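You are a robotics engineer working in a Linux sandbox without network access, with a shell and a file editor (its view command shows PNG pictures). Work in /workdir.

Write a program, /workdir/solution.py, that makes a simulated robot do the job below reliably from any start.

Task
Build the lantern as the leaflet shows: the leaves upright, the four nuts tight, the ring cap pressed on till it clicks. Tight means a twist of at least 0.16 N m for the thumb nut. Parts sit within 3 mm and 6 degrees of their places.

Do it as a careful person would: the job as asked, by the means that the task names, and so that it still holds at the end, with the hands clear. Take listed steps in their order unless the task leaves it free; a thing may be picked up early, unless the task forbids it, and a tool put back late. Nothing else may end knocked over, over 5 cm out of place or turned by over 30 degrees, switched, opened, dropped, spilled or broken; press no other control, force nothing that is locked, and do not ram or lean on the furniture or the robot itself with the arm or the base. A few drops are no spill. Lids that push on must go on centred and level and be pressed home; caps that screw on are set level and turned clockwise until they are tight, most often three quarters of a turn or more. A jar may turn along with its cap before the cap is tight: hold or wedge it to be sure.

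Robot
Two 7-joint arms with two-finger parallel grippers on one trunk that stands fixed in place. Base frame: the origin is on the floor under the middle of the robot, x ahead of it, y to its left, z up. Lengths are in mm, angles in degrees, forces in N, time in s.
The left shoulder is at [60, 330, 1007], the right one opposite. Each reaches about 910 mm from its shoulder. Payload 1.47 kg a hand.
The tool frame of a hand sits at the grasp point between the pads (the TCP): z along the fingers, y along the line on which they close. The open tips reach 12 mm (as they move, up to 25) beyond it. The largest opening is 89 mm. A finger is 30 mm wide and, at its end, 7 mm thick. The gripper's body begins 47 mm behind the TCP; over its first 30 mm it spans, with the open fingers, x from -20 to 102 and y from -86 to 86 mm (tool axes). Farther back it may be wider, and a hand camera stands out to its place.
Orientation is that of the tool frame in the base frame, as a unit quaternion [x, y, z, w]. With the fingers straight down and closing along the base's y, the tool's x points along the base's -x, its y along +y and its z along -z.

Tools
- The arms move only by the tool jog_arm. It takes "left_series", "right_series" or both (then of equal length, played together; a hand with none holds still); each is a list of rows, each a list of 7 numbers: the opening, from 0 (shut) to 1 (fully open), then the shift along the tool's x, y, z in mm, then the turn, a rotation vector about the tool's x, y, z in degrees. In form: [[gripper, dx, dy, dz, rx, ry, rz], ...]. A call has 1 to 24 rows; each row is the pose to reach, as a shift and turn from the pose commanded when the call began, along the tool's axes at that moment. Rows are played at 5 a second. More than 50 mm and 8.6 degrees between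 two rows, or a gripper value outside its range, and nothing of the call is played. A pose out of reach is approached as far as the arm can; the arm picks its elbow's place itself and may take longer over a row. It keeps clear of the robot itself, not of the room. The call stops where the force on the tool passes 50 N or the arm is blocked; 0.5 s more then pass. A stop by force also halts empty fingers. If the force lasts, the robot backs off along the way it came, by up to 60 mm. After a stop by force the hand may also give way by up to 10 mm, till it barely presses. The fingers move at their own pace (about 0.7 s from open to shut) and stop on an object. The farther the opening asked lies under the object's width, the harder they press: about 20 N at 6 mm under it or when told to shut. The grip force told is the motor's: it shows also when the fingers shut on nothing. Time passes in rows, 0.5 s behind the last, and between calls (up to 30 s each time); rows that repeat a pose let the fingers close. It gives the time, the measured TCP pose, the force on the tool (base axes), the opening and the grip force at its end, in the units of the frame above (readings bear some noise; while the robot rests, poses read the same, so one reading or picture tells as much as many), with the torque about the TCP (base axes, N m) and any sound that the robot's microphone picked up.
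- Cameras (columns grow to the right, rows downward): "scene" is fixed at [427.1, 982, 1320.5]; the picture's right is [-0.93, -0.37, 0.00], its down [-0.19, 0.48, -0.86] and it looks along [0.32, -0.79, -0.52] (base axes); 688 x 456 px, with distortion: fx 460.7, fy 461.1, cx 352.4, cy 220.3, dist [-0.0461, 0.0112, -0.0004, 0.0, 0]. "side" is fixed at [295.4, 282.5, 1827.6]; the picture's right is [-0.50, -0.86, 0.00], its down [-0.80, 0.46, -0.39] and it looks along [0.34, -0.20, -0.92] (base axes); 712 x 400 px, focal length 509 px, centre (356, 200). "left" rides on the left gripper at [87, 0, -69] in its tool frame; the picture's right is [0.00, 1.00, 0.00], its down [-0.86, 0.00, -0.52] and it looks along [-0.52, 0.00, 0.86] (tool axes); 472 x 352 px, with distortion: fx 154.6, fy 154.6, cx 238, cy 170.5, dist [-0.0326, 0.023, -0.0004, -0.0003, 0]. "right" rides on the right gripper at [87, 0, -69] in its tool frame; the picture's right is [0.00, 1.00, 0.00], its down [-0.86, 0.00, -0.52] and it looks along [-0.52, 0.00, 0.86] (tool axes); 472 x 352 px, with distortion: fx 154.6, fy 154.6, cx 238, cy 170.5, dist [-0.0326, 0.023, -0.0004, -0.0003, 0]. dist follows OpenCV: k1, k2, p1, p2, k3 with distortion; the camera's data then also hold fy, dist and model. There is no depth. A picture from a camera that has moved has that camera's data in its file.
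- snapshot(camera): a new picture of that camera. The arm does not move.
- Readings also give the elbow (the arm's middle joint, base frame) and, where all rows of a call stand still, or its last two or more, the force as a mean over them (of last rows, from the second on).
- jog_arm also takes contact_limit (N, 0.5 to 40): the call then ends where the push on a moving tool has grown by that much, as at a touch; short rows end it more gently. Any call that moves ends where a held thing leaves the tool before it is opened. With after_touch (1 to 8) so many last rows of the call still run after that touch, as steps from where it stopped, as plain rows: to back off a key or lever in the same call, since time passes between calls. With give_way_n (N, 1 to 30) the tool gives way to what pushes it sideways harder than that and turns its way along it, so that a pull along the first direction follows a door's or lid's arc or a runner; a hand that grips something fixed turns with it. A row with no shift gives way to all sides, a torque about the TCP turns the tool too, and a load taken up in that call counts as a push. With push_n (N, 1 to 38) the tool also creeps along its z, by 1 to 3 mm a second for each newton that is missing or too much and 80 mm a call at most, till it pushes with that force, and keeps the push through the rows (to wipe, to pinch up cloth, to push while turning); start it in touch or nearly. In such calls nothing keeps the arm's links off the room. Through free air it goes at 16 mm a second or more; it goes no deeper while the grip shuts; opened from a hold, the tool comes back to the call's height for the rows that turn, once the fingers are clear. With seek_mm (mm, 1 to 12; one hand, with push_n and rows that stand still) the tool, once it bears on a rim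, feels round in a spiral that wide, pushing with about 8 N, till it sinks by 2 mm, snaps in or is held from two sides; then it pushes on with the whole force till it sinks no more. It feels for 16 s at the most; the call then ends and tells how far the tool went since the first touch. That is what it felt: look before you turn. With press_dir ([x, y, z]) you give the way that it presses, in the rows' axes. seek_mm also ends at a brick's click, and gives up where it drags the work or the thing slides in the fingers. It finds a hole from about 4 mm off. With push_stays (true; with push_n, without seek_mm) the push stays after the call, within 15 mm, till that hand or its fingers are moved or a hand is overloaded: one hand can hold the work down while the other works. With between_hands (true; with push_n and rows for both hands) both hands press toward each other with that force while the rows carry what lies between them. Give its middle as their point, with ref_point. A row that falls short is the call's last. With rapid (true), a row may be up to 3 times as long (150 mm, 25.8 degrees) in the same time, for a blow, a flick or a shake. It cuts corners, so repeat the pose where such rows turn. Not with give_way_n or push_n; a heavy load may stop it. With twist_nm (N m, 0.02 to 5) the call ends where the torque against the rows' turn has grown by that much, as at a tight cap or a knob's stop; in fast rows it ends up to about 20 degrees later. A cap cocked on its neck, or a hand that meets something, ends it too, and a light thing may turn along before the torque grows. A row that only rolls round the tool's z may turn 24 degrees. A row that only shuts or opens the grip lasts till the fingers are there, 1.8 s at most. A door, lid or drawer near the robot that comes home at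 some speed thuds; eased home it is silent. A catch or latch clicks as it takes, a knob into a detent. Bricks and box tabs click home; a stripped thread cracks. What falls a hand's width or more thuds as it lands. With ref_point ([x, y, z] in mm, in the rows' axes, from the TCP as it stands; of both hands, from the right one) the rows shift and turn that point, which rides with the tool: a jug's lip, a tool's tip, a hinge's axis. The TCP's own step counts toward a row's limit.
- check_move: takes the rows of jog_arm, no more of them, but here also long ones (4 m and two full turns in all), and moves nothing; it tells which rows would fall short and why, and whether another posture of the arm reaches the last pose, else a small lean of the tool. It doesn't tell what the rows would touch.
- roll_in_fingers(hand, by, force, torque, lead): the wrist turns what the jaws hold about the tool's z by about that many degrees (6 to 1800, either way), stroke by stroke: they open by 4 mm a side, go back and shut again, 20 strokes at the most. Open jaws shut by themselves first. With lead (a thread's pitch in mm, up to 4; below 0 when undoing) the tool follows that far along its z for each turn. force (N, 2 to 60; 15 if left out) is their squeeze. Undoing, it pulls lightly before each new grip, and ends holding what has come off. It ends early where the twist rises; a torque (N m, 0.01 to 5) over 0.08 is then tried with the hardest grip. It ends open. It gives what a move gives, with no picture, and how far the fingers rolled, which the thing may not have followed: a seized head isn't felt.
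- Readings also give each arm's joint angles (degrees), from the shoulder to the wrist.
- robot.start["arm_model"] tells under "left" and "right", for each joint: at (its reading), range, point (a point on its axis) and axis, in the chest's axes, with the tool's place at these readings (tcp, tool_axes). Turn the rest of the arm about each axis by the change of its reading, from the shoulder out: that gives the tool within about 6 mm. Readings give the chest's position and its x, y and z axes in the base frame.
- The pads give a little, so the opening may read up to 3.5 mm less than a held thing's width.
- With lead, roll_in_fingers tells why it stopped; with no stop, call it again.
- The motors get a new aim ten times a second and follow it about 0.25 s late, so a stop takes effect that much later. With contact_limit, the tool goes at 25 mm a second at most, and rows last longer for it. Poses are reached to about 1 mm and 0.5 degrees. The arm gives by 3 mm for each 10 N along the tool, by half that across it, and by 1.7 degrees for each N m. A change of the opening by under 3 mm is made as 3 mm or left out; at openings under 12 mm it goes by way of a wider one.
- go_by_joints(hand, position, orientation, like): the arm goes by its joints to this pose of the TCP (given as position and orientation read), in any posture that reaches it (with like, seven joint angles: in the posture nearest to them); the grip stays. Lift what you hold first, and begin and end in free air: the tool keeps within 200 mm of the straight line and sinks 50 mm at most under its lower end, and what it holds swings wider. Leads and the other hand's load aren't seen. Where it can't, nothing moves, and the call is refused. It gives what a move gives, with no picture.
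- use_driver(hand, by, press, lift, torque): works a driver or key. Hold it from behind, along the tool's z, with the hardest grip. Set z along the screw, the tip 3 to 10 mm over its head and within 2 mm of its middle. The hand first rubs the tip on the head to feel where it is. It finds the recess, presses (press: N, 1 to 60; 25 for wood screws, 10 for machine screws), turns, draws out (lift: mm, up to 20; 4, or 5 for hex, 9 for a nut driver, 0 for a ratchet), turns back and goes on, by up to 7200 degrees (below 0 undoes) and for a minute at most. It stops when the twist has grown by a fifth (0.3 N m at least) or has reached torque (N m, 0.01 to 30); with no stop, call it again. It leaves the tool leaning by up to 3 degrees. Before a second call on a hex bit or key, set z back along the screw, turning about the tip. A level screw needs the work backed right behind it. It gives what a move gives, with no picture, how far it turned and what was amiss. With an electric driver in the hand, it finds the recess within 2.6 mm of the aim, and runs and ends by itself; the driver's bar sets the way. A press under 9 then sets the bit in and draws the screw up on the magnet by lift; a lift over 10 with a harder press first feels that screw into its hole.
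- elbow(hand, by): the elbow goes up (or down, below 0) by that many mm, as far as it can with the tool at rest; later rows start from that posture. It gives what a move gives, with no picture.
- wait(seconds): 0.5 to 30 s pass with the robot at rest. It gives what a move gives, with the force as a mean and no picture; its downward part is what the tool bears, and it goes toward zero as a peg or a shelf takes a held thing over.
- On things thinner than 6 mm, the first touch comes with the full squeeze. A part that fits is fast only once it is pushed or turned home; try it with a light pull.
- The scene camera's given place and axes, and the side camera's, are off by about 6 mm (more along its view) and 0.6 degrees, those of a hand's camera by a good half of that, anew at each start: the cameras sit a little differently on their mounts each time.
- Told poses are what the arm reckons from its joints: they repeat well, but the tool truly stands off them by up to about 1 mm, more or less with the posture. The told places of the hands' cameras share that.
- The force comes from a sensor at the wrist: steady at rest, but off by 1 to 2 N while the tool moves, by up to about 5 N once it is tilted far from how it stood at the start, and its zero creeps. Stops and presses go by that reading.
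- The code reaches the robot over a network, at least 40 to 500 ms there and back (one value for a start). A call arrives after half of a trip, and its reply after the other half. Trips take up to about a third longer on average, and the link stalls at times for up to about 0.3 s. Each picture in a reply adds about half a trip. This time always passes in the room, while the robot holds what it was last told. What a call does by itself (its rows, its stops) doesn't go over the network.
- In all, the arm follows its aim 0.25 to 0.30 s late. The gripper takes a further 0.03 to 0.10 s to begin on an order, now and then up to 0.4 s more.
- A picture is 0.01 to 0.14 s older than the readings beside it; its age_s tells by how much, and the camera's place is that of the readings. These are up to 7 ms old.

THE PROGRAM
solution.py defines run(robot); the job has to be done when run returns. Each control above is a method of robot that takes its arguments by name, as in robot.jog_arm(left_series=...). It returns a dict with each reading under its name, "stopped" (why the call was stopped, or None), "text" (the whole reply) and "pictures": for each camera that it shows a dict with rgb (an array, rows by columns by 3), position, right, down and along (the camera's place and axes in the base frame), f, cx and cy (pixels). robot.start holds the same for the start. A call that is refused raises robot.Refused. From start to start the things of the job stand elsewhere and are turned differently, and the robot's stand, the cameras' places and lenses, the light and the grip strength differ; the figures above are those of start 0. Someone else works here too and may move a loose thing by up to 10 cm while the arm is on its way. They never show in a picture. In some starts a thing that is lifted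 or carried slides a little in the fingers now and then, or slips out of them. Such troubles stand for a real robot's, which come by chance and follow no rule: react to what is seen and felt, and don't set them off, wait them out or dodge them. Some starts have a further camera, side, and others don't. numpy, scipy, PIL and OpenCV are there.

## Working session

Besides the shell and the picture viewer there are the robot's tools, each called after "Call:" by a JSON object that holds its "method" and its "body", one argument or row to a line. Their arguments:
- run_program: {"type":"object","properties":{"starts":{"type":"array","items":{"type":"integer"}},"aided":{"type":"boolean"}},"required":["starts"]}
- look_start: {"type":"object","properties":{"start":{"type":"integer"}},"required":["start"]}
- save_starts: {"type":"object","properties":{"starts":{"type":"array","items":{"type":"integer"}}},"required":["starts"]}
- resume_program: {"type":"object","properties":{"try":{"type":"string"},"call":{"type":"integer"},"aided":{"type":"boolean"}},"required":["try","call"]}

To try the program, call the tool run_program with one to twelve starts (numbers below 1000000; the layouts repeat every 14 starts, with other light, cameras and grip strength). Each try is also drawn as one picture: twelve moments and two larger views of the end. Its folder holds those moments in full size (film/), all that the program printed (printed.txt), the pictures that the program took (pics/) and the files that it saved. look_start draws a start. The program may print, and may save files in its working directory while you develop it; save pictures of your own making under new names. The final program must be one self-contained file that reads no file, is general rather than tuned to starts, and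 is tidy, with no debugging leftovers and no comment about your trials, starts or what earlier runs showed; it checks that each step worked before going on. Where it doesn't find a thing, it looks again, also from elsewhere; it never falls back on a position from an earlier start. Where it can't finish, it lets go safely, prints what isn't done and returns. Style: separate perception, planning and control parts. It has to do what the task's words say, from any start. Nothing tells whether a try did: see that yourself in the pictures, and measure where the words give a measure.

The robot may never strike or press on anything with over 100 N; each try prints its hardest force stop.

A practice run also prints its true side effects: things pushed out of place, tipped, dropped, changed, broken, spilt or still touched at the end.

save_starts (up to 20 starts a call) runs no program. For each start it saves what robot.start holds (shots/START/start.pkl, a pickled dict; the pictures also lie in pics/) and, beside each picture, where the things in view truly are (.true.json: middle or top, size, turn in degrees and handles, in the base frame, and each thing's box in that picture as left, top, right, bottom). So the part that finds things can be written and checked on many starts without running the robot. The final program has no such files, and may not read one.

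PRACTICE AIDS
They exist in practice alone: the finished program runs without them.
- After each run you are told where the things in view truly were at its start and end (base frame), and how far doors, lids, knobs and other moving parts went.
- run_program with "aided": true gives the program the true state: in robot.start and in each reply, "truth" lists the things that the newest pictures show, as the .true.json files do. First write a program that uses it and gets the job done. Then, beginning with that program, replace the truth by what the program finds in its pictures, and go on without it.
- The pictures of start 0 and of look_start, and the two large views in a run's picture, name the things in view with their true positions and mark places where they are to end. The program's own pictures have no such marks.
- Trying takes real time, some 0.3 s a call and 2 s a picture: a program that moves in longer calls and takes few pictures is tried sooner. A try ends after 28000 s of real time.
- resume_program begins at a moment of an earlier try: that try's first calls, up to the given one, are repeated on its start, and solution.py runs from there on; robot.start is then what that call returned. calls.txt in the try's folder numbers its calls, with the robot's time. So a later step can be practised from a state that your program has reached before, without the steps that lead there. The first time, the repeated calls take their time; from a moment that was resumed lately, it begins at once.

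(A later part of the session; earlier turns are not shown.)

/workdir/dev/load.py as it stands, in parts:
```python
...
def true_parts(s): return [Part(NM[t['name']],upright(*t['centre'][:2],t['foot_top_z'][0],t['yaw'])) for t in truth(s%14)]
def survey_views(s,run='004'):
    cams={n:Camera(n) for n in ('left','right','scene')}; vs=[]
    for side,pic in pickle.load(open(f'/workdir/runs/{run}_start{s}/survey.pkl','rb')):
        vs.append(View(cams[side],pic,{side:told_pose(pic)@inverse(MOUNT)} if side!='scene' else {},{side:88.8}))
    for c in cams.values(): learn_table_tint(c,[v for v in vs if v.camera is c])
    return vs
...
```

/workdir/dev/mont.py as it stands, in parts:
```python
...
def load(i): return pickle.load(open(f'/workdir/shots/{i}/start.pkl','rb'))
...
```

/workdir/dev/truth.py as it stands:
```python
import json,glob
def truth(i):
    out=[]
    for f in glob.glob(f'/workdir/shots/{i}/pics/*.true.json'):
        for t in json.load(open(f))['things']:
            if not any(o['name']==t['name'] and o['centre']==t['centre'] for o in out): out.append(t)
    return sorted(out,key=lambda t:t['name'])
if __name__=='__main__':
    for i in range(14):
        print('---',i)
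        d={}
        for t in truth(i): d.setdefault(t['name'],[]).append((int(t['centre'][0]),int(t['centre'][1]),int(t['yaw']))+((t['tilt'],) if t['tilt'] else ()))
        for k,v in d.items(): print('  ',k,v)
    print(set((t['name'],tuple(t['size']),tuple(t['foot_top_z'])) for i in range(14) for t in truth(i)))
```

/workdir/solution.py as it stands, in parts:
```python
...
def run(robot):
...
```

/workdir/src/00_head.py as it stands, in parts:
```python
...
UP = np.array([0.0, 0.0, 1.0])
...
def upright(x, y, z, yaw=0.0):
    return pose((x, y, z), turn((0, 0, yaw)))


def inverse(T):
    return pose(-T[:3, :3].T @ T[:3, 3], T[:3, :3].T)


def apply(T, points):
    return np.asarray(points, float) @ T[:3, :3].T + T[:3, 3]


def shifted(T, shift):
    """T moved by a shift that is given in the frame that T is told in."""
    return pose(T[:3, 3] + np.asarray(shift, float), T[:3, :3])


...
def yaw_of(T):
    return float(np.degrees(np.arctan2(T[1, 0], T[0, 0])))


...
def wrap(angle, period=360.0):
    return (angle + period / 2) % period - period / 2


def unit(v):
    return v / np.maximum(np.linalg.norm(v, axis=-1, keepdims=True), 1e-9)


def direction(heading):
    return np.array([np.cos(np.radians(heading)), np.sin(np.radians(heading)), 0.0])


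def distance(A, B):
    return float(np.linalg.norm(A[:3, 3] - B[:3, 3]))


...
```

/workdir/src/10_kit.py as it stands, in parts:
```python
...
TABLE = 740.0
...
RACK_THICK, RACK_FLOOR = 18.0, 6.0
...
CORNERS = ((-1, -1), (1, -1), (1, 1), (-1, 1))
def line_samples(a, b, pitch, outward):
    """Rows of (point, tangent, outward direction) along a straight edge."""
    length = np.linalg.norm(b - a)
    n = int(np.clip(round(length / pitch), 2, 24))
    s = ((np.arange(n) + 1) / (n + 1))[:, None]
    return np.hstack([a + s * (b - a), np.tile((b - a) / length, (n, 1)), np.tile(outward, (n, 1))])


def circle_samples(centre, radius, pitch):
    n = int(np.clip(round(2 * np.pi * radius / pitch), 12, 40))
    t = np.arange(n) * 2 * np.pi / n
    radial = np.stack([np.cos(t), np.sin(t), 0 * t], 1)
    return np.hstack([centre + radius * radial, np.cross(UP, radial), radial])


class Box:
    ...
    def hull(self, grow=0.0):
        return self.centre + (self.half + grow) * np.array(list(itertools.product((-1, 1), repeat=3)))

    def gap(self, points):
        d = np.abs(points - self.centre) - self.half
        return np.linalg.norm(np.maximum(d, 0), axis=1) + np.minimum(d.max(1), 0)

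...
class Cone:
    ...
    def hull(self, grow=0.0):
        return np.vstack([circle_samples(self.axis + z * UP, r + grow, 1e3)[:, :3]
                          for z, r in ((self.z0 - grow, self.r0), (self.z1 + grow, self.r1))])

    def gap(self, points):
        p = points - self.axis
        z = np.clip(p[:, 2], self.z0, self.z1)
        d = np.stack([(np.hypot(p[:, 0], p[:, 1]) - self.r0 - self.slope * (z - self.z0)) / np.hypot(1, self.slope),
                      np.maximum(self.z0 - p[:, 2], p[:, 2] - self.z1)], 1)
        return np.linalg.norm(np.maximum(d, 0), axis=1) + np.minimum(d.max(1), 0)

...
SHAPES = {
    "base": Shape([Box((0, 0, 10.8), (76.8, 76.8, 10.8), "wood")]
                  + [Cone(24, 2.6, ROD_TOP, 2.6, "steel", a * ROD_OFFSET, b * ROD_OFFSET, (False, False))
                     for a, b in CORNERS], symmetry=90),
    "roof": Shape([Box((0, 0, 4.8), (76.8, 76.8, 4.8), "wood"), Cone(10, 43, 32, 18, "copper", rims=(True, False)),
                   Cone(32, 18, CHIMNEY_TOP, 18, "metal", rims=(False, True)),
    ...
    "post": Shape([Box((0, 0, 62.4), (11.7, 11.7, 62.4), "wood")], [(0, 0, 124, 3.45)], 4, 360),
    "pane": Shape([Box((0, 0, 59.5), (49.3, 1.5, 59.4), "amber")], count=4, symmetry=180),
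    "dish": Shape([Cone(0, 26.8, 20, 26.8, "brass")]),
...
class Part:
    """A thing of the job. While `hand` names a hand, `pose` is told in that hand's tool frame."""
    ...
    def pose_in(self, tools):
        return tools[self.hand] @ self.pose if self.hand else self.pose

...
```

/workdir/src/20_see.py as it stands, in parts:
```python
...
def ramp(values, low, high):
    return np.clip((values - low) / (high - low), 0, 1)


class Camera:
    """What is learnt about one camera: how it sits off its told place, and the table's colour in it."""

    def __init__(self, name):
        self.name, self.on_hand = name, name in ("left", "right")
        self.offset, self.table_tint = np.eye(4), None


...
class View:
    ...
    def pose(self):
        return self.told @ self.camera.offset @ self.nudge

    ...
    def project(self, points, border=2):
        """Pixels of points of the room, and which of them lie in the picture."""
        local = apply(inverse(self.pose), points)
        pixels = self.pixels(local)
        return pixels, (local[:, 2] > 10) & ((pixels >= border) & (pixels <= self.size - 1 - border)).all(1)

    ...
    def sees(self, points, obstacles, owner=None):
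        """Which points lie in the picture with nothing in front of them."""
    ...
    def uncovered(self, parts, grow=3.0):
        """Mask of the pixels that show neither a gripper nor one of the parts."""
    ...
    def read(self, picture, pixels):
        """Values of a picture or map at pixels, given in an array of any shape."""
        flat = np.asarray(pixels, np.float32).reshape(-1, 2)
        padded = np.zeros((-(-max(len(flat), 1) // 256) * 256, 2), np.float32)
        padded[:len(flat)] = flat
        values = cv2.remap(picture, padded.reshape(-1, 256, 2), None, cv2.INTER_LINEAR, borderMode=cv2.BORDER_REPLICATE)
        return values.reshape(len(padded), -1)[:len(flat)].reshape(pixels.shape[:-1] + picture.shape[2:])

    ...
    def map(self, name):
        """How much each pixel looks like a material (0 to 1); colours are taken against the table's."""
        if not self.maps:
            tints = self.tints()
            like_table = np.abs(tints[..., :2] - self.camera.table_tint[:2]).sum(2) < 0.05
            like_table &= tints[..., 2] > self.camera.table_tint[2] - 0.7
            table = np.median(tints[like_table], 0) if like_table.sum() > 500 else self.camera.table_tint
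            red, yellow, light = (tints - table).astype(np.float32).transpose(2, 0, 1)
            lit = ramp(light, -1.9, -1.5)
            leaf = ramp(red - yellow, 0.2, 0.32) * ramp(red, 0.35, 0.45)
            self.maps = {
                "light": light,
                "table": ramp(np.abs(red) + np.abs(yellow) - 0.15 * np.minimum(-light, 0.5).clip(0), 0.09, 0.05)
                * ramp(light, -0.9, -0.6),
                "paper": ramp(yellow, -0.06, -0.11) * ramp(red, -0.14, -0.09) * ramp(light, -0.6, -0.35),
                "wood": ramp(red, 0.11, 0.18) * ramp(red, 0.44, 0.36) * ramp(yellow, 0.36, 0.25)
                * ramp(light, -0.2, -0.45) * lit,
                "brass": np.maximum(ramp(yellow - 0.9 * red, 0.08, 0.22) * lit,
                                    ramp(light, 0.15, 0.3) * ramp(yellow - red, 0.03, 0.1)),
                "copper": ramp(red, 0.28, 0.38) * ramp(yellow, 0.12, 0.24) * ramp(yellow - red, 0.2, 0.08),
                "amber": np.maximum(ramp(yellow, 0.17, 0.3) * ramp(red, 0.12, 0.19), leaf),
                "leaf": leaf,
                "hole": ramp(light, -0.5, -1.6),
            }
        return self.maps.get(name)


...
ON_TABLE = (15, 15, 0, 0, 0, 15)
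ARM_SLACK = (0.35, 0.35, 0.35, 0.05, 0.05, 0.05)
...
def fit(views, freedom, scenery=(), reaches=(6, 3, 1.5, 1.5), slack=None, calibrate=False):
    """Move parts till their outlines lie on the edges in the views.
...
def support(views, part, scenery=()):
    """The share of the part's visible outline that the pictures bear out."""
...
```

View /workdir/view/a.png

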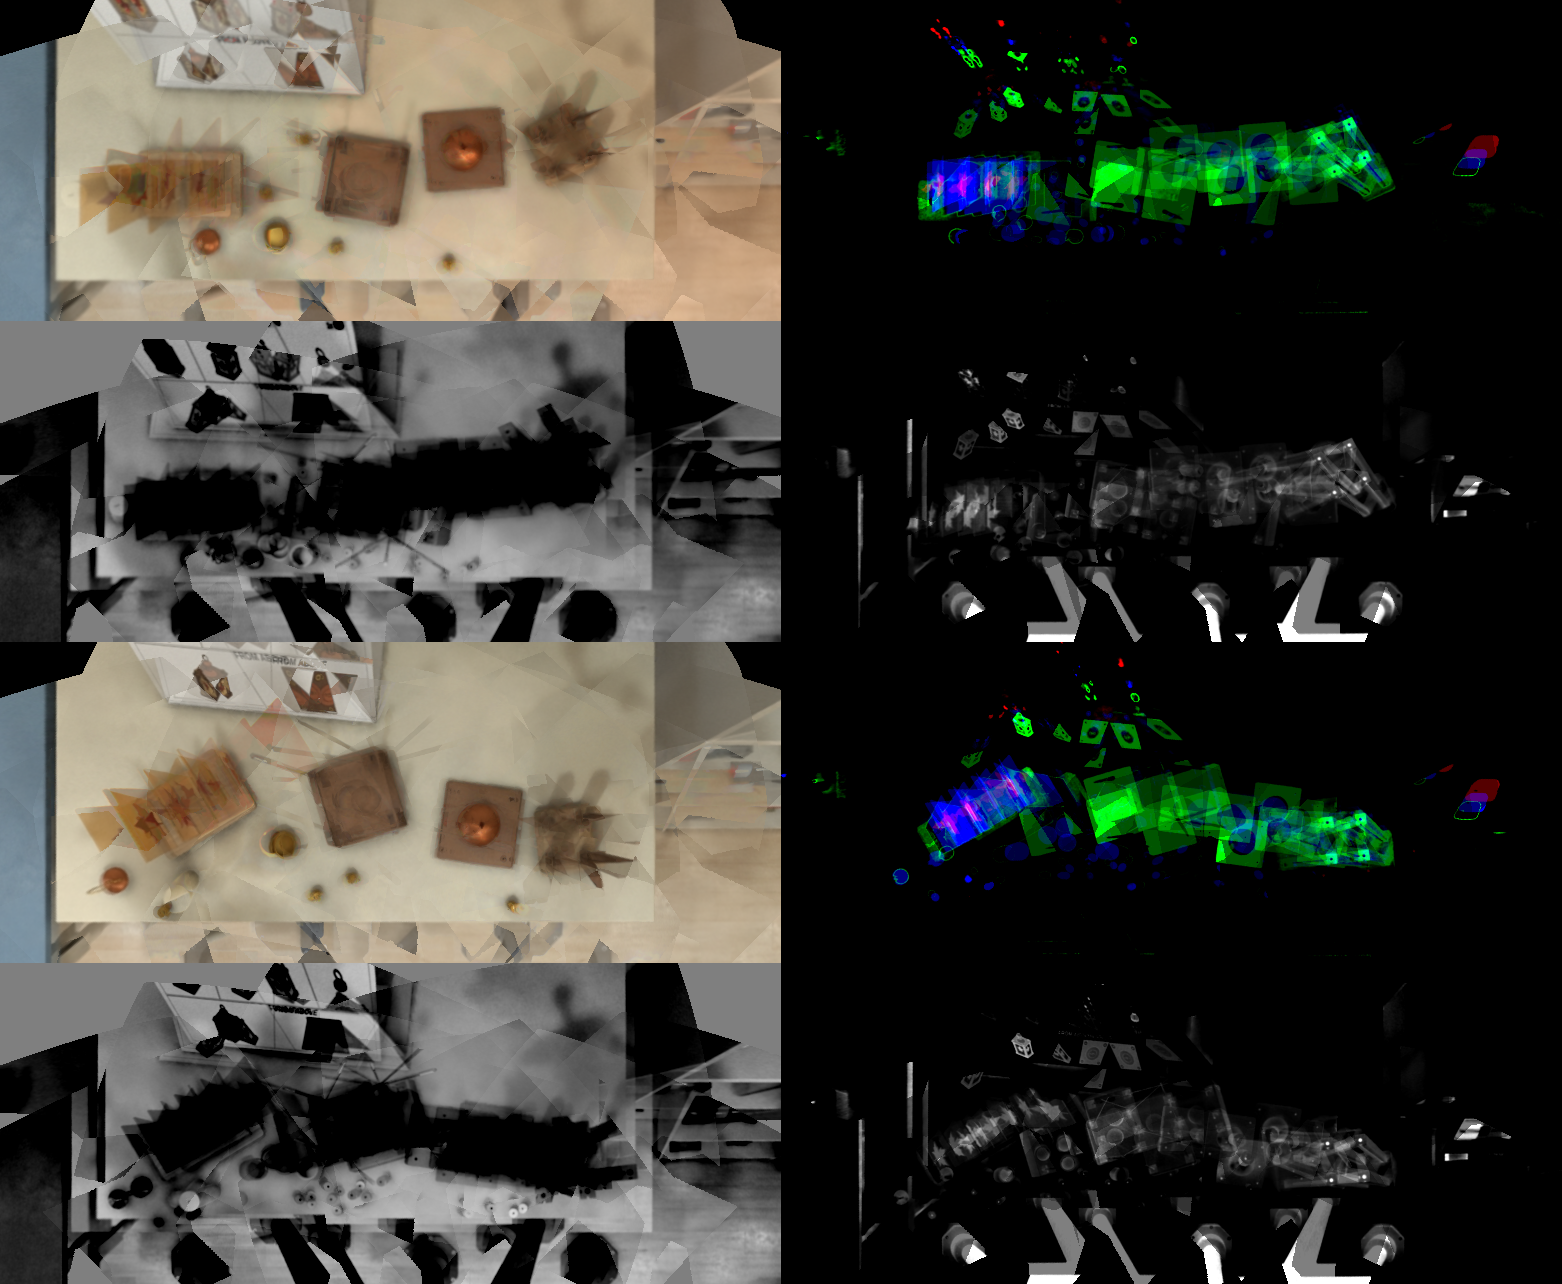

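```bash
cd /workdir; python3 - <<'EOF'
s=open('src/20_see.py').read()
s=s.replace('''                "hole": ramp(light, -0.5, -1.6),
''','''                "hole": ramp(light, -0.5, -1.6),
                "tensor": structure_tensor(self.image),
''')
s=s.replace('''class Camera:''','''def structure_tensor(image):
    smooth = cv2.GaussianBlur(image, (0, 0), 0.8)
    dx, dy = (cv2.Sobel(smooth, -1, *order, scale=0.125) for order in ((1, 0), (0, 1)))
    return np.dstack([(dx * dx).sum(2), (dx * dy).sum(2), (dy * dy).sum(2)])


class Camera:''')
open('src/20_see.py','w').write(s)
s=open('src/10_kit.py').read()
s=s.replace('(49.3, 1.5, 59.4), "amber")','(49.3, 1.5, 59.4), "film")')
open('src/10_kit.py','w').write(s)
EOF
cat > src/30_find.py <<'EOF'

# ======================================================================================
# Perception: finding the parts and the free table top
# ======================================================================================

WHOLE_TABLE = ((420, 1020), (-720, 860))


class Overhead:
    """What the views agree on in level slices of the room, on a grid seen from above."""

    def __init__(self, views, known, window=WHOLE_TABLE, cell=3.0):
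        self.views, self.cell, self.layers, self.slices = views, cell, {}, {}
        self.masks = [view.uncovered(known) for view in views]
        self.x, self.y = np.meshgrid(*(np.arange(low, high, cell) for low, high in window), indexing="ij")

    def slice(self, height):
        """For each view: the cells that it shows, their pixels and the points themselves."""
        if height not in self.slices:
            points = np.stack([self.x.ravel(), self.y.ravel(), np.full(self.x.size, TABLE + height)], 1)
            self.slices[height] = []
            for view, mask in zip(self.views, self.masks):
                near = np.flatnonzero(np.linalg.norm(points - view.pose[:3, 3], axis=1) < 3.6 * view.focal[0])
                pixels, inside = view.project(points[near])
                inside &= view.read(mask, pixels) > 0.5
                self.slices[height].append((view, near[inside], pixels[inside].astype(np.float32), points[near[inside]]))
        return self.slices[height]

    def layer(self, feature, height, along=None):
        """Mean over the views of a material's map, or of the strength of edges that run `along`."""
        key = (feature, height, along)
        if key not in self.layers:
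            total, count = np.zeros((2, self.x.size), np.float32)
            for view, cells, pixels, points in self.slice(height):
                count[cells] += 1
                if along is None:
                    total[cells] += view.read(view.map(feature), pixels)
                    continue
                u, v = unit(view.project(points + along)[0] - pixels).T
                xx, xy, yy = view.read(view.map("tensor"), pixels).T
                lengthwise = np.maximum(xx * u * u + 2 * xy * u * v + yy * v * v, 0)
                crosswise = np.maximum(xx + yy - lengthwise, 0)
                total[cells] += ramp(np.sqrt(crosswise) - np.sqrt(lengthwise), 1.0, 6.0 if feature == "faint edge" else 12.0)
            self.layers[key] = (total / (count + 0.5)).reshape(self.x.shape)
        return self.layers[key]

    def match(self, probes, rest):
        """Score of a part at each cell, if it stands as the pose `rest` does at the origin."""
        score = np.zeros(self.x.shape, np.float32)
        for feature, weight, samples in probes:
            points = apply(rest, samples[:, :3])
            for point, tangent in zip(points, samples[:, 3:6] @ rest[:3, :3].T):
                along = None
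                if feature.endswith("edge"):
                    heading = round(np.degrees(np.arctan2(tangent[1], tangent[0])) / 15) * 15 % 180
                    along = tuple(UP if abs(tangent[2]) > 0.7 else direction(heading))
                shift = np.float32([[1, 0, -point[1] / self.cell], [0, 1, -point[0] / self.cell]])
                layer = self.layer(feature, round(point[2] / 2) * 2, along)
                score += weight / len(points) * cv2.warpAffine(layer, shift, layer.shape[::-1])
        return score

    def candidates(self, probes, rests, count, spacing):
        """The best places, as pairs of (score, pose)."""
        scores = np.array([self.match(probes, rest) for rest in rests])
        best, which, found = scores.max(0), scores.argmax(0), []
        for _ in range(count):
            i = np.unravel_index(best.argmax(), best.shape)
            found.append((float(best[i]), shifted(rests[which[i]], (self.x[i], self.y[i], TABLE))))
            best[np.hypot(self.x - self.x[i], self.y - self.y[i]) < spacing] = -9
        return found


def ring(radius, z):
    return circle_samples(z * UP, radius, 1e3)


def square(half, z, pitch=40):
    corners = [np.array([a * half, b * half, z], float) for a, b in CORNERS]
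    return np.vstack([line_samples(corners[k - 1], corners[k], pitch, UP) for k in range(4)])


def stroke(a, b, pitch):
    return line_samples(np.array(a, float), np.array(b, float), pitch, UP)


def plate_probes(z):
    return [("wood", 0.3, square(64, z)), ("wood", 0.3, square(73, z)),
            ("wood", -0.3, square(81, z)), ("wood", -0.3, square(90, z))]


# For each kind: what should (weight above 0) and should not show at points of its frame.
PROBES = {
    "base": plate_probes(22) + [("wood", 0.4, ring(20, 22))],
    "roof": plate_probes(10) + [("copper", 0.4, ring(28, 22))],
    "post": [("hole", 1.0, ring(1, 124)), ("hole", -1.0, ring(8, 124)), ("wood", 0.4, ring(8, 124)),
             ("edge", 0.4, square(12, 124, 8))],
    "pane": [("edge", 0.4, stroke((-49, 0, 118), (49, 0, 118), 10)),
             ("edge", 0.2, stroke((-49.5, 0, 34), (-49.5, 0, 114), 25)),
             ("edge", 0.2, stroke((49.5, 0, 34), (49.5, 0, 114), 25)),
             ("leaf", 0.3, stroke((-24, 0, 54), (24, 0, 54), 10)), ("amber", 0.1, stroke((-49, 0, 94), (49, 0, 94), 14))],
    "dish": [("brass", 0.6, ring(23, 20)), ("brass", 0.4, ring(12, 10)), ("brass", -1.0, ring(37, 10))],
    "cap": [("copper", 1.0, ring(17, 10)), ("copper", -1.0, ring(35, 10))],
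    "nut": [("brass", 1.0, ring(7, 14)), ("brass", -1.0, ring(20, 10))],
    "candle": [("faint edge", 0.8, ring(20.6, 70)), ("faint edge", -0.5, ring(12, 70)), ("table", 0.3, ring(12, 70)),
               ("light", 0.5, ring(15, 70)), ("table", -0.1, ring(30, 70))],
}
# For each kind: the least score and the least support with which it counts as found.
ENOUGH = {"base": (0.5, 0.5), "roof": (0.5, 0.5), "post": (0.5, 0.45), "pane": (0.35, 0.35),
          "dish": (0.35, 0.45), "cap": (0.35, 0.45), "nut": (0.3, 0.4), "candle": (0.3, 0.3)}
RACKED = ("post", "pane")
FREEDOM = {kind: ON_TABLE if kind in ("base", "roof") else (15, 15, 0, 0, 0, 0) for kind in PROBES}
FREEDOM.update(post=(15, 15, 0, 0.5, 0.5, 15), pane=(15, 15, 0, 1, 1, 15))


def rack_under(part):
    """The piece of its rack that a racked part stands in."""
    return Part(part.kind + " rack", upright(*part.xy, TABLE, yaw_of(part.pose)))


def standing_poses(kind):
    yaws = {"base": range(0, 90, 4), "roof": range(0, 90, 4), "post": range(0, 90, 15), "pane": range(0, 180, 4)}
    return [upright(0, 0, RACK_FLOOR if kind in RACKED else 0, yaw) for yaw in yaws.get(kind, [0])]


def overlap(a, b):
    """Whether two parts would stand in each other."""
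    return any(solid.gap(apply(inverse(q.pose) @ p.pose, [s.hull().mean(0) for s in p.shape.solids])).min() < 8
               for p, q in ((a, b), (b, a)) for solid in q.shape.solids)


def find(views, kind, wanted, known, window=WHOLE_TABLE, rough=False):
    """Up to `wanted` parts of a kind among what the known parts leave unexplained, the surest first.
    With `rough`, the cameras' seats are not yet known."""
    least_score, least_support = ENOUGH[kind]
    overhead = Overhead(views, known, window, 2.0 if kind == "post" else 3.0)
    found = []
    for score, where in overhead.candidates(PROBES[kind], standing_poses(kind), wanted + 3, 25):
        part = Part(kind, where)
        if score < least_score or any(overlap(part, other) for other in known):
            continue
        if not rough:
            scenery = known + ([rack_under(part)] if kind in RACKED else [])
            fit(views, {part: FREEDOM[kind]}, scenery, (3, 2, 1.5))
            backing = support(views, part, scenery)
            if backing < least_support:
                continue
            score += backing
        found.append((score, part))
    parts = []
    for _, part in sorted(found, key=lambda pair: -pair[0]):
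        if len(parts) < wanted and not any(overlap(part, other) for other in parts):
            parts.append(part)
    return parts


def groove_evidence(views, post, scenery):
    """For the four faces of a post: how much darker their middle is than their sides, and how well that is seen."""
    darkness, weight = np.zeros(4), np.zeros(4)
    heights, offsets = np.linspace(25, 115, 10), np.array([-8, -6.5, -1.5, 0, 1.5, 6.5, 8])
    for view in views:
        where, obstacles = post.pose_in(view.tools), view.obstacles(dict.fromkeys([post, *scenery]))
        eye = apply(inverse(where), view.pose[:3, 3])
        for face in range(4):
            normal = direction(90 * face)
            local = 12 * normal + heights[:, None, None] * UP + offsets[None, :, None] * np.cross(UP, normal)
            points = apply(where, local.reshape(-1, 3))
            pixels = view.project(points)[0].reshape(len(heights), -1, 2)
            lengthwise = unit(np.gradient(pixels[:, 3], axis=0))
            span = np.abs(((pixels[:, -1] - pixels[:, 0]) * lengthwise[:, ::-1] * (1, -1)).sum(1))
            rows = view.sees(points, obstacles, post).reshape(len(heights), -1).all(1) & (span > 4)
            if eye @ normal > 20 and rows.any():
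                light = view.read(view.map("light"), pixels[rows])
                dip = np.minimum(light[:, :2].max(1), light[:, 5:].max(1)) - light[:, 2:5].min(1)
                w = np.minimum(span[rows] - 3, 8) / 80
                darkness[face] += w @ np.clip(dip, 0, 0.4)
                weight[face] += w.sum()
    return darkness / np.maximum(weight, 1e-6), weight


def orient_post(views, post, scenery):
    """Turn the post's frame so that its grooves face +x and +y; gives the lead over the next best way."""
    darkness, weight = groove_evidence(views, post, scenery)
    grooved = np.clip((darkness - 0.11) / 0.08, -1, 1) * np.minimum(weight, 1)
    merit = grooved + np.roll(grooved, -1)
    post.pose = post.pose @ upright(0, 0, 0, 90 * merit.argmax())
    return merit.max() - np.sort(merit)[-2]


class TableTop:
    """The table's edges, and how high the things stand that are no part of the job."""

    def __init__(self, views, parts):
        overhead = Overhead(views, parts, cell=4.0)
        self.origin, self.cell, x, y = np.array([overhead.x[0, 0], overhead.y[0, 0]]), overhead.cell, overhead.x, overhead.y
        spots = np.array([part.xy for part in parts])
        across, along = (overhead.layer("faint edge", 0, tuple(direction(heading))) for heading in (90, 0))
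        self.front = self.edge(across, x, y, spots[:, 0].min() - 10, spots[:, 1])
        self.right = self.edge(along, y, x, spots[:, 1].min() - 10, [self.front[0] + 20, self.front[0] + 400])
        self.left = self.edge(along, -y, x, -spots[:, 1].max() - 10, [self.front[0] + 20, self.front[0] + 400])
        paper = ndimage.binary_opening((overhead.layer("paper", 0) > 0.3) & (x > self.front[0] + 150)
                                       & (self.inside(np.stack([x, y], -1)) > 10), iterations=2)
        leaflet = np.zeros(x.shape, np.uint8)
        if paper.any():
            labels = ndimage.label(ndimage.binary_dilation(paper, iterations=4))[0]
            cells = np.argwhere(paper & (labels == np.bincount(labels[paper]).argmax()))
            cv2.fillConvexPoly(leaflet, cv2.convexHull(cells[:, ::-1].astype(np.int32)), 1)
            leaflet = np.maximum.accumulate(leaflet, axis=0)
        leaflet[x > 1000] = 1
        self.leaflet = (ndimage.distance_transform_edt(1 - leaflet) - ndimage.distance_transform_edt(leaflet)) * self.cell

    def edge(self, strength, depth, run, limit, extent):
        """The line depth = offset + slope * run, short of `limit`, along which the edges are strongest."""
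        cells = (run > np.min(extent)) & (run < np.max(extent)) & (depth < limit)
        best = (0.0, limit - 10, 0.0)
        for slope in np.linspace(-0.12, 0.12, 25):
            bins = np.round((limit + 150 - depth[cells] + slope * run[cells]) / self.cell).astype(int)
            votes = np.bincount(np.maximum(bins, 0), strength[cells], minlength=1)
            best = max(best, (votes.max(), limit + 150 - votes.argmax() * self.cell, slope))
        return best[1:]

    def inside(self, points):
        """How far points lie within the table's edges."""
        x, y = points[..., 0], points[..., 1]
        return np.min([depth - offset - slope * run for (offset, slope), depth, run in
                       ((self.front, x, y), (self.right, y, x), (self.left, -y, x))], 0)

    def leaflet_gap(self, points):
        """How far points keep from the leaflet, which leans back from its foot."""
        cells = ((points[:, :2] - self.origin) / self.cell).T
        from_foot = ndimage.map_coordinates(self.leaflet, cells, order=1, mode="nearest")
        return 0.9 * from_foot + 0.4 * (points[:, 2] - TABLE)


def take_stock(views, cameras):
    """Find the kit in the views, and calibrate the cameras on it. Gives the parts and the racks."""
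    parts = []
    for kind in ("roof", "base"):
        parts += find(views, kind, 1, parts, rough=True)
    for camera in cameras:
        camera.offset = np.eye(4)
    if parts:
        fit(views, {part: ON_TABLE for part in parts}, (), (8, 5, 3, 2), calibrate=True)
    racks = []
    for kind in ("post", "pane", "dish", "cap", "nut", "candle"):
        found = find(views, kind, SHAPES[kind].count, parts + racks)
        parts += found
        racks += [rack_under(part) for part in found if kind in RACKED]
    if parts:
        fit(views, {part: FREEDOM[part.kind] for part in parts}, racks, (2, 1.5),
            {view: ARM_SLACK for view in views}, calibrate=True)
    return parts, racks

EOF
cat > dev/test_find.py <<'EOF'
exec(open('/workdir/dev/load.py').read())
for s in [int(a) for a in sys.argv[1:]] or (1,2,3,4,5,6,7,8,9,11):
    vs=survey_views(s)[:10]; t0=time.time(); tp=true_parts(s)
    parts,racks=take_stock(vs,{v.camera for v in vs}); out=[]
    for p in parts:
        q=min((q for q in tp if q.kind==p.kind),key=lambda q:distance(p.pose,q.pose)); d=distance(p.pose,q.pose); e=''
        if p.kind=='post': e='/g%.1f'%orient_post(vs,p,parts+racks)
        if p.shape.symmetry and p.kind!='cap': e+='/%.0f'%wrap(yaw_of(p.pose)-yaw_of(q.pose),p.shape.symmetry)
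        out.append(f"{p.kind[:4]} {d:.1f}{e} s{support(vs,p,parts+racks):.2f}")
    t1=time.time(); T=TableTop(vs,parts+racks)
    print(s,len(parts),'%.1fs'%(t1-t0),' | '.join(out),np.array([T.front,T.right,T.left]).ravel())
EOF
python3 dev/test_find.py
```

```text
1 17 15.4s roof 0.4/-0 s0.85 | base 0.4/0 s0.92 | post 1.0/g1.0/-0 s0.69 | post 1.0/g1.0/1 s0.87 | post 0.8/g0.7/-0 s0.58 | post 1.1/g0.7/0 s0.57 | pane 1.9/-0 s0.75 | pane 1.4/-1 s0.73 | pane 2.3/-1 s0.71 | pane 1.2/-1 s0.61 | dish 0.5 s0.65 | cap 1.3 s0.89 | nut 82.5 s0.97 | nut 1.1 s0.90 | nut 0.8 s0.91 | nut 0.9 s0.86 | cand 1.4 s0.84 [ 481.07    0.   -441.23   -0.01 -743.18   -0.01]
2 17 13.3s roof 0.6/-0 s0.86 | base 1.6/-0 s0.93 | post 0.5/g0.4/2 s0.85 | post 1.5/g0.2/-0 s0.74 | post 0.6/g0.4/2 s0.78 | post 0.6/g0.7/-2 s0.91 | pane 1.8/0 s0.86 | pane 1.5/0 s0.77 | pane 0.2/0 s0.69 | pane 1.2/0 s0.66 | dish 0.9 s0.84 | cap 1.4 s0.92 | nut 277.1 s0.94 | nut 0.8 s0.89 | nut 1.0 s0.86 | nut 0.8 s0.80 | cand 1.5 s0.83 [ 481.83    0.   -604.6     0.01 -625.99    0.  ]
3 17 14.1s roof 0.9/0 s0.83 | base 1.6/0 s0.91 | post 0.5/g0.2/-1 s0.79 | post 1.4/g0.5/-1 s0.89 | post 0.9/g0.1/-4 s0.93 | post 0.5/g0.8/2 s0.70 | pane 2.6/0 s0.76 | pane 2.9/-0 s0.70 | pane 2.9/0 s0.57 | pane 2.4/0 s0.49 | dish 2.3 s0.67 | cap 1.3 s0.86 | nut 1.3 s0.87 | nut 1.5 s0.88 | nut 64.0 s0.72 | nut 1.4 s0.71 | cand 1.2 s0.73 [ 479.73    0.   -597.91    0.   -623.72    0.  ]
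4 17 14.0s roof 0.7/-0 s0.87 | base 0.8/-0 s0.90 | post 0.3/g0.9/-1 s0.92 | post 0.3/g0.8/-1 s0.99 | post 0.1/g0.9/-1 s0.77 | post 0.4/g0.0/-2 s0.82 | pane 1.5/-0 s0.91 | pane 1.9/-0 s0.74 | pane 1.8/-0 s0.70 | pane 2.5/1 s0.68 | dish 1.3 s0.82 | cap 0.4 s0.95 | nut 68.8 s0.94 | nut 0.9 s0.91 | nut 0.5 s0.87 | nut 0.7 s0.83 | cand 0.8 s0.90 [ 478.11    0.   -603.43    0.01 -608.39   -0.02]
5 17 12.3s roof 0.8/-0 s0.84 | base 1.0/-0 s0.92 | post 0.7/g0.8/0 s0.89 | post 1.4/g0.9/-1 s0.84 | post 1.0/g0.4/-0 s0.76 | post 1.2/g0.6/-0 s0.89 | pane 0.7/0 s0.85 | pane 1.7/-0 s0.72 | pane 2.0/0 s0.61 | pane 886.3/-83 s0.47 | dish 0.8 s0.88 | cap 0.9 s1.00 | nut 332.3 s0.98 | nut 0.9 s0.94 | nut 1.1 s0.86 | nut 0.3 s0.81 | cand 0.3 s0.94 [ 479.24    0.   -605.71   -0.08 -690.91   -0.01]
6 17 11.6s roof 0.9/0 s0.85 | base 0.7/0 s0.92 | post 0.7/g1.0/-1 s0.87 | post 1.4/g0.9/-0 s0.90 | post 0.2/g0.9/0 s0.67 | post 0.4/g0.4/-2 s0.70 | pane 1.4/0 s0.93 | pane 0.6/-0 s0.69 | pane 1.5/-0 s0.71 | pane 1.4/-0 s0.56 | dish 0.3 s0.91 | cap 0.4 s0.99 | nut 0.7 s0.91 | nut 0.5 s0.89 | nut 0.4 s0.97 | nut 324.2 s0.74 | cand 0.2 s0.79 [ 480.32    0.   -446.1     0.   -744.65    0.  ]
7 17 11.6s roof 0.9/0 s0.85 | base 0.7/0 s0.88 | post 0.7/g1.1/-0 s0.98 | post 0.8/g0.9/0 s0.86 | post 0.3/g1.0/0 s0.88 | post 0.6/g0.6/-1 s0.91 | pane 1.6/0 s0.80 | pane 2.0/-0 s0.76 | pane 1.5/-0 s0.68 | pane 1.3/-0 s0.72 | dish 1.7 s0.75 | cap 1.1 s0.89 | nut 73.8 s0.92 | nut 0.6 s0.91 | nut 0.8 s0.83 | nut 1.0 s0.80 | cand 1.1 s0.93 [ 485.93    0.   -446.75    0.   -741.24   -0.01]
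8 17 12.2s roof 1.5/-0 s0.87 | base 0.9/0 s0.93 | post 2.4/g0.0/-1 s0.99 | post 1.9/g0.2/-1 s0.78 | post 1.3/g0.7/1 s0.80 | post 1.0/g0.2/-0 s0.90 | pane 1.2/0 s0.82 | pane 1.1/1 s0.75 | pane 3.5/-1 s0.57 | pane 1.1/0 s0.50 | dish 1.3 s0.82 | cap 1.3 s0.95 | nut 0.7 s0.95 | nut 1.0 s0.96 | nut 1.6 s0.94 | nut 162.1 s0.94 | cand 1.2 s0.81 [ 530.68    0.   -595.36    0.   -601.61    0.  ]
9 17 10.7s roof 0.8/-0 s0.80 | base 0.4/0 s0.89 | post 0.5/g1.3/2 s0.67 | post 0.2/g1.0/0 s0.88 | post 0.5/g0.3/1 s0.54 | post 1.6/g0.5/2 s0.60 | pane 1.2/-0 s0.73 | pane 0.7/-0 s0.68 | pane 0.2/-0 s0.65 | pane 0.7/-0 s0.64 | dish 1.3 s0.79 | cap 0.8 s0.90 | nut 1.3 s0.86 | nut 0.5 s0.83 | nut 226.0 s0.71 | nut 1.2 s0.69 | cand 0.9 s0.70 [ 479.53    0.   -447.09    0.   -746.69    0.  ]
11 17 9.9s roof 1.2/-0 s0.83 | base 1.1/-0 s0.93 | post 0.9/g1.0/0 s0.81 | post 0.8/g1.0/-1 s0.91 | post 1.2/g0.4/-0 s0.92 | post 0.8/g1.0/-0 s0.85 | pane 1.5/0 s0.71 | pane 1.4/-0 s0.55 | pane 1.0/0 s0.55 | pane 1.6/0 s0.56 | dish 1.0 s0.77 | cap 0.4 s0.97 | nut 0.5 s0.90 | nut 0.8 s0.86 | nut 61.2 s0.81 | nut 1.0 s0.82 | cand 0.2 s0.72 [ 480.23    0.   -506.22    0.01 -690.32   -0.01]
```

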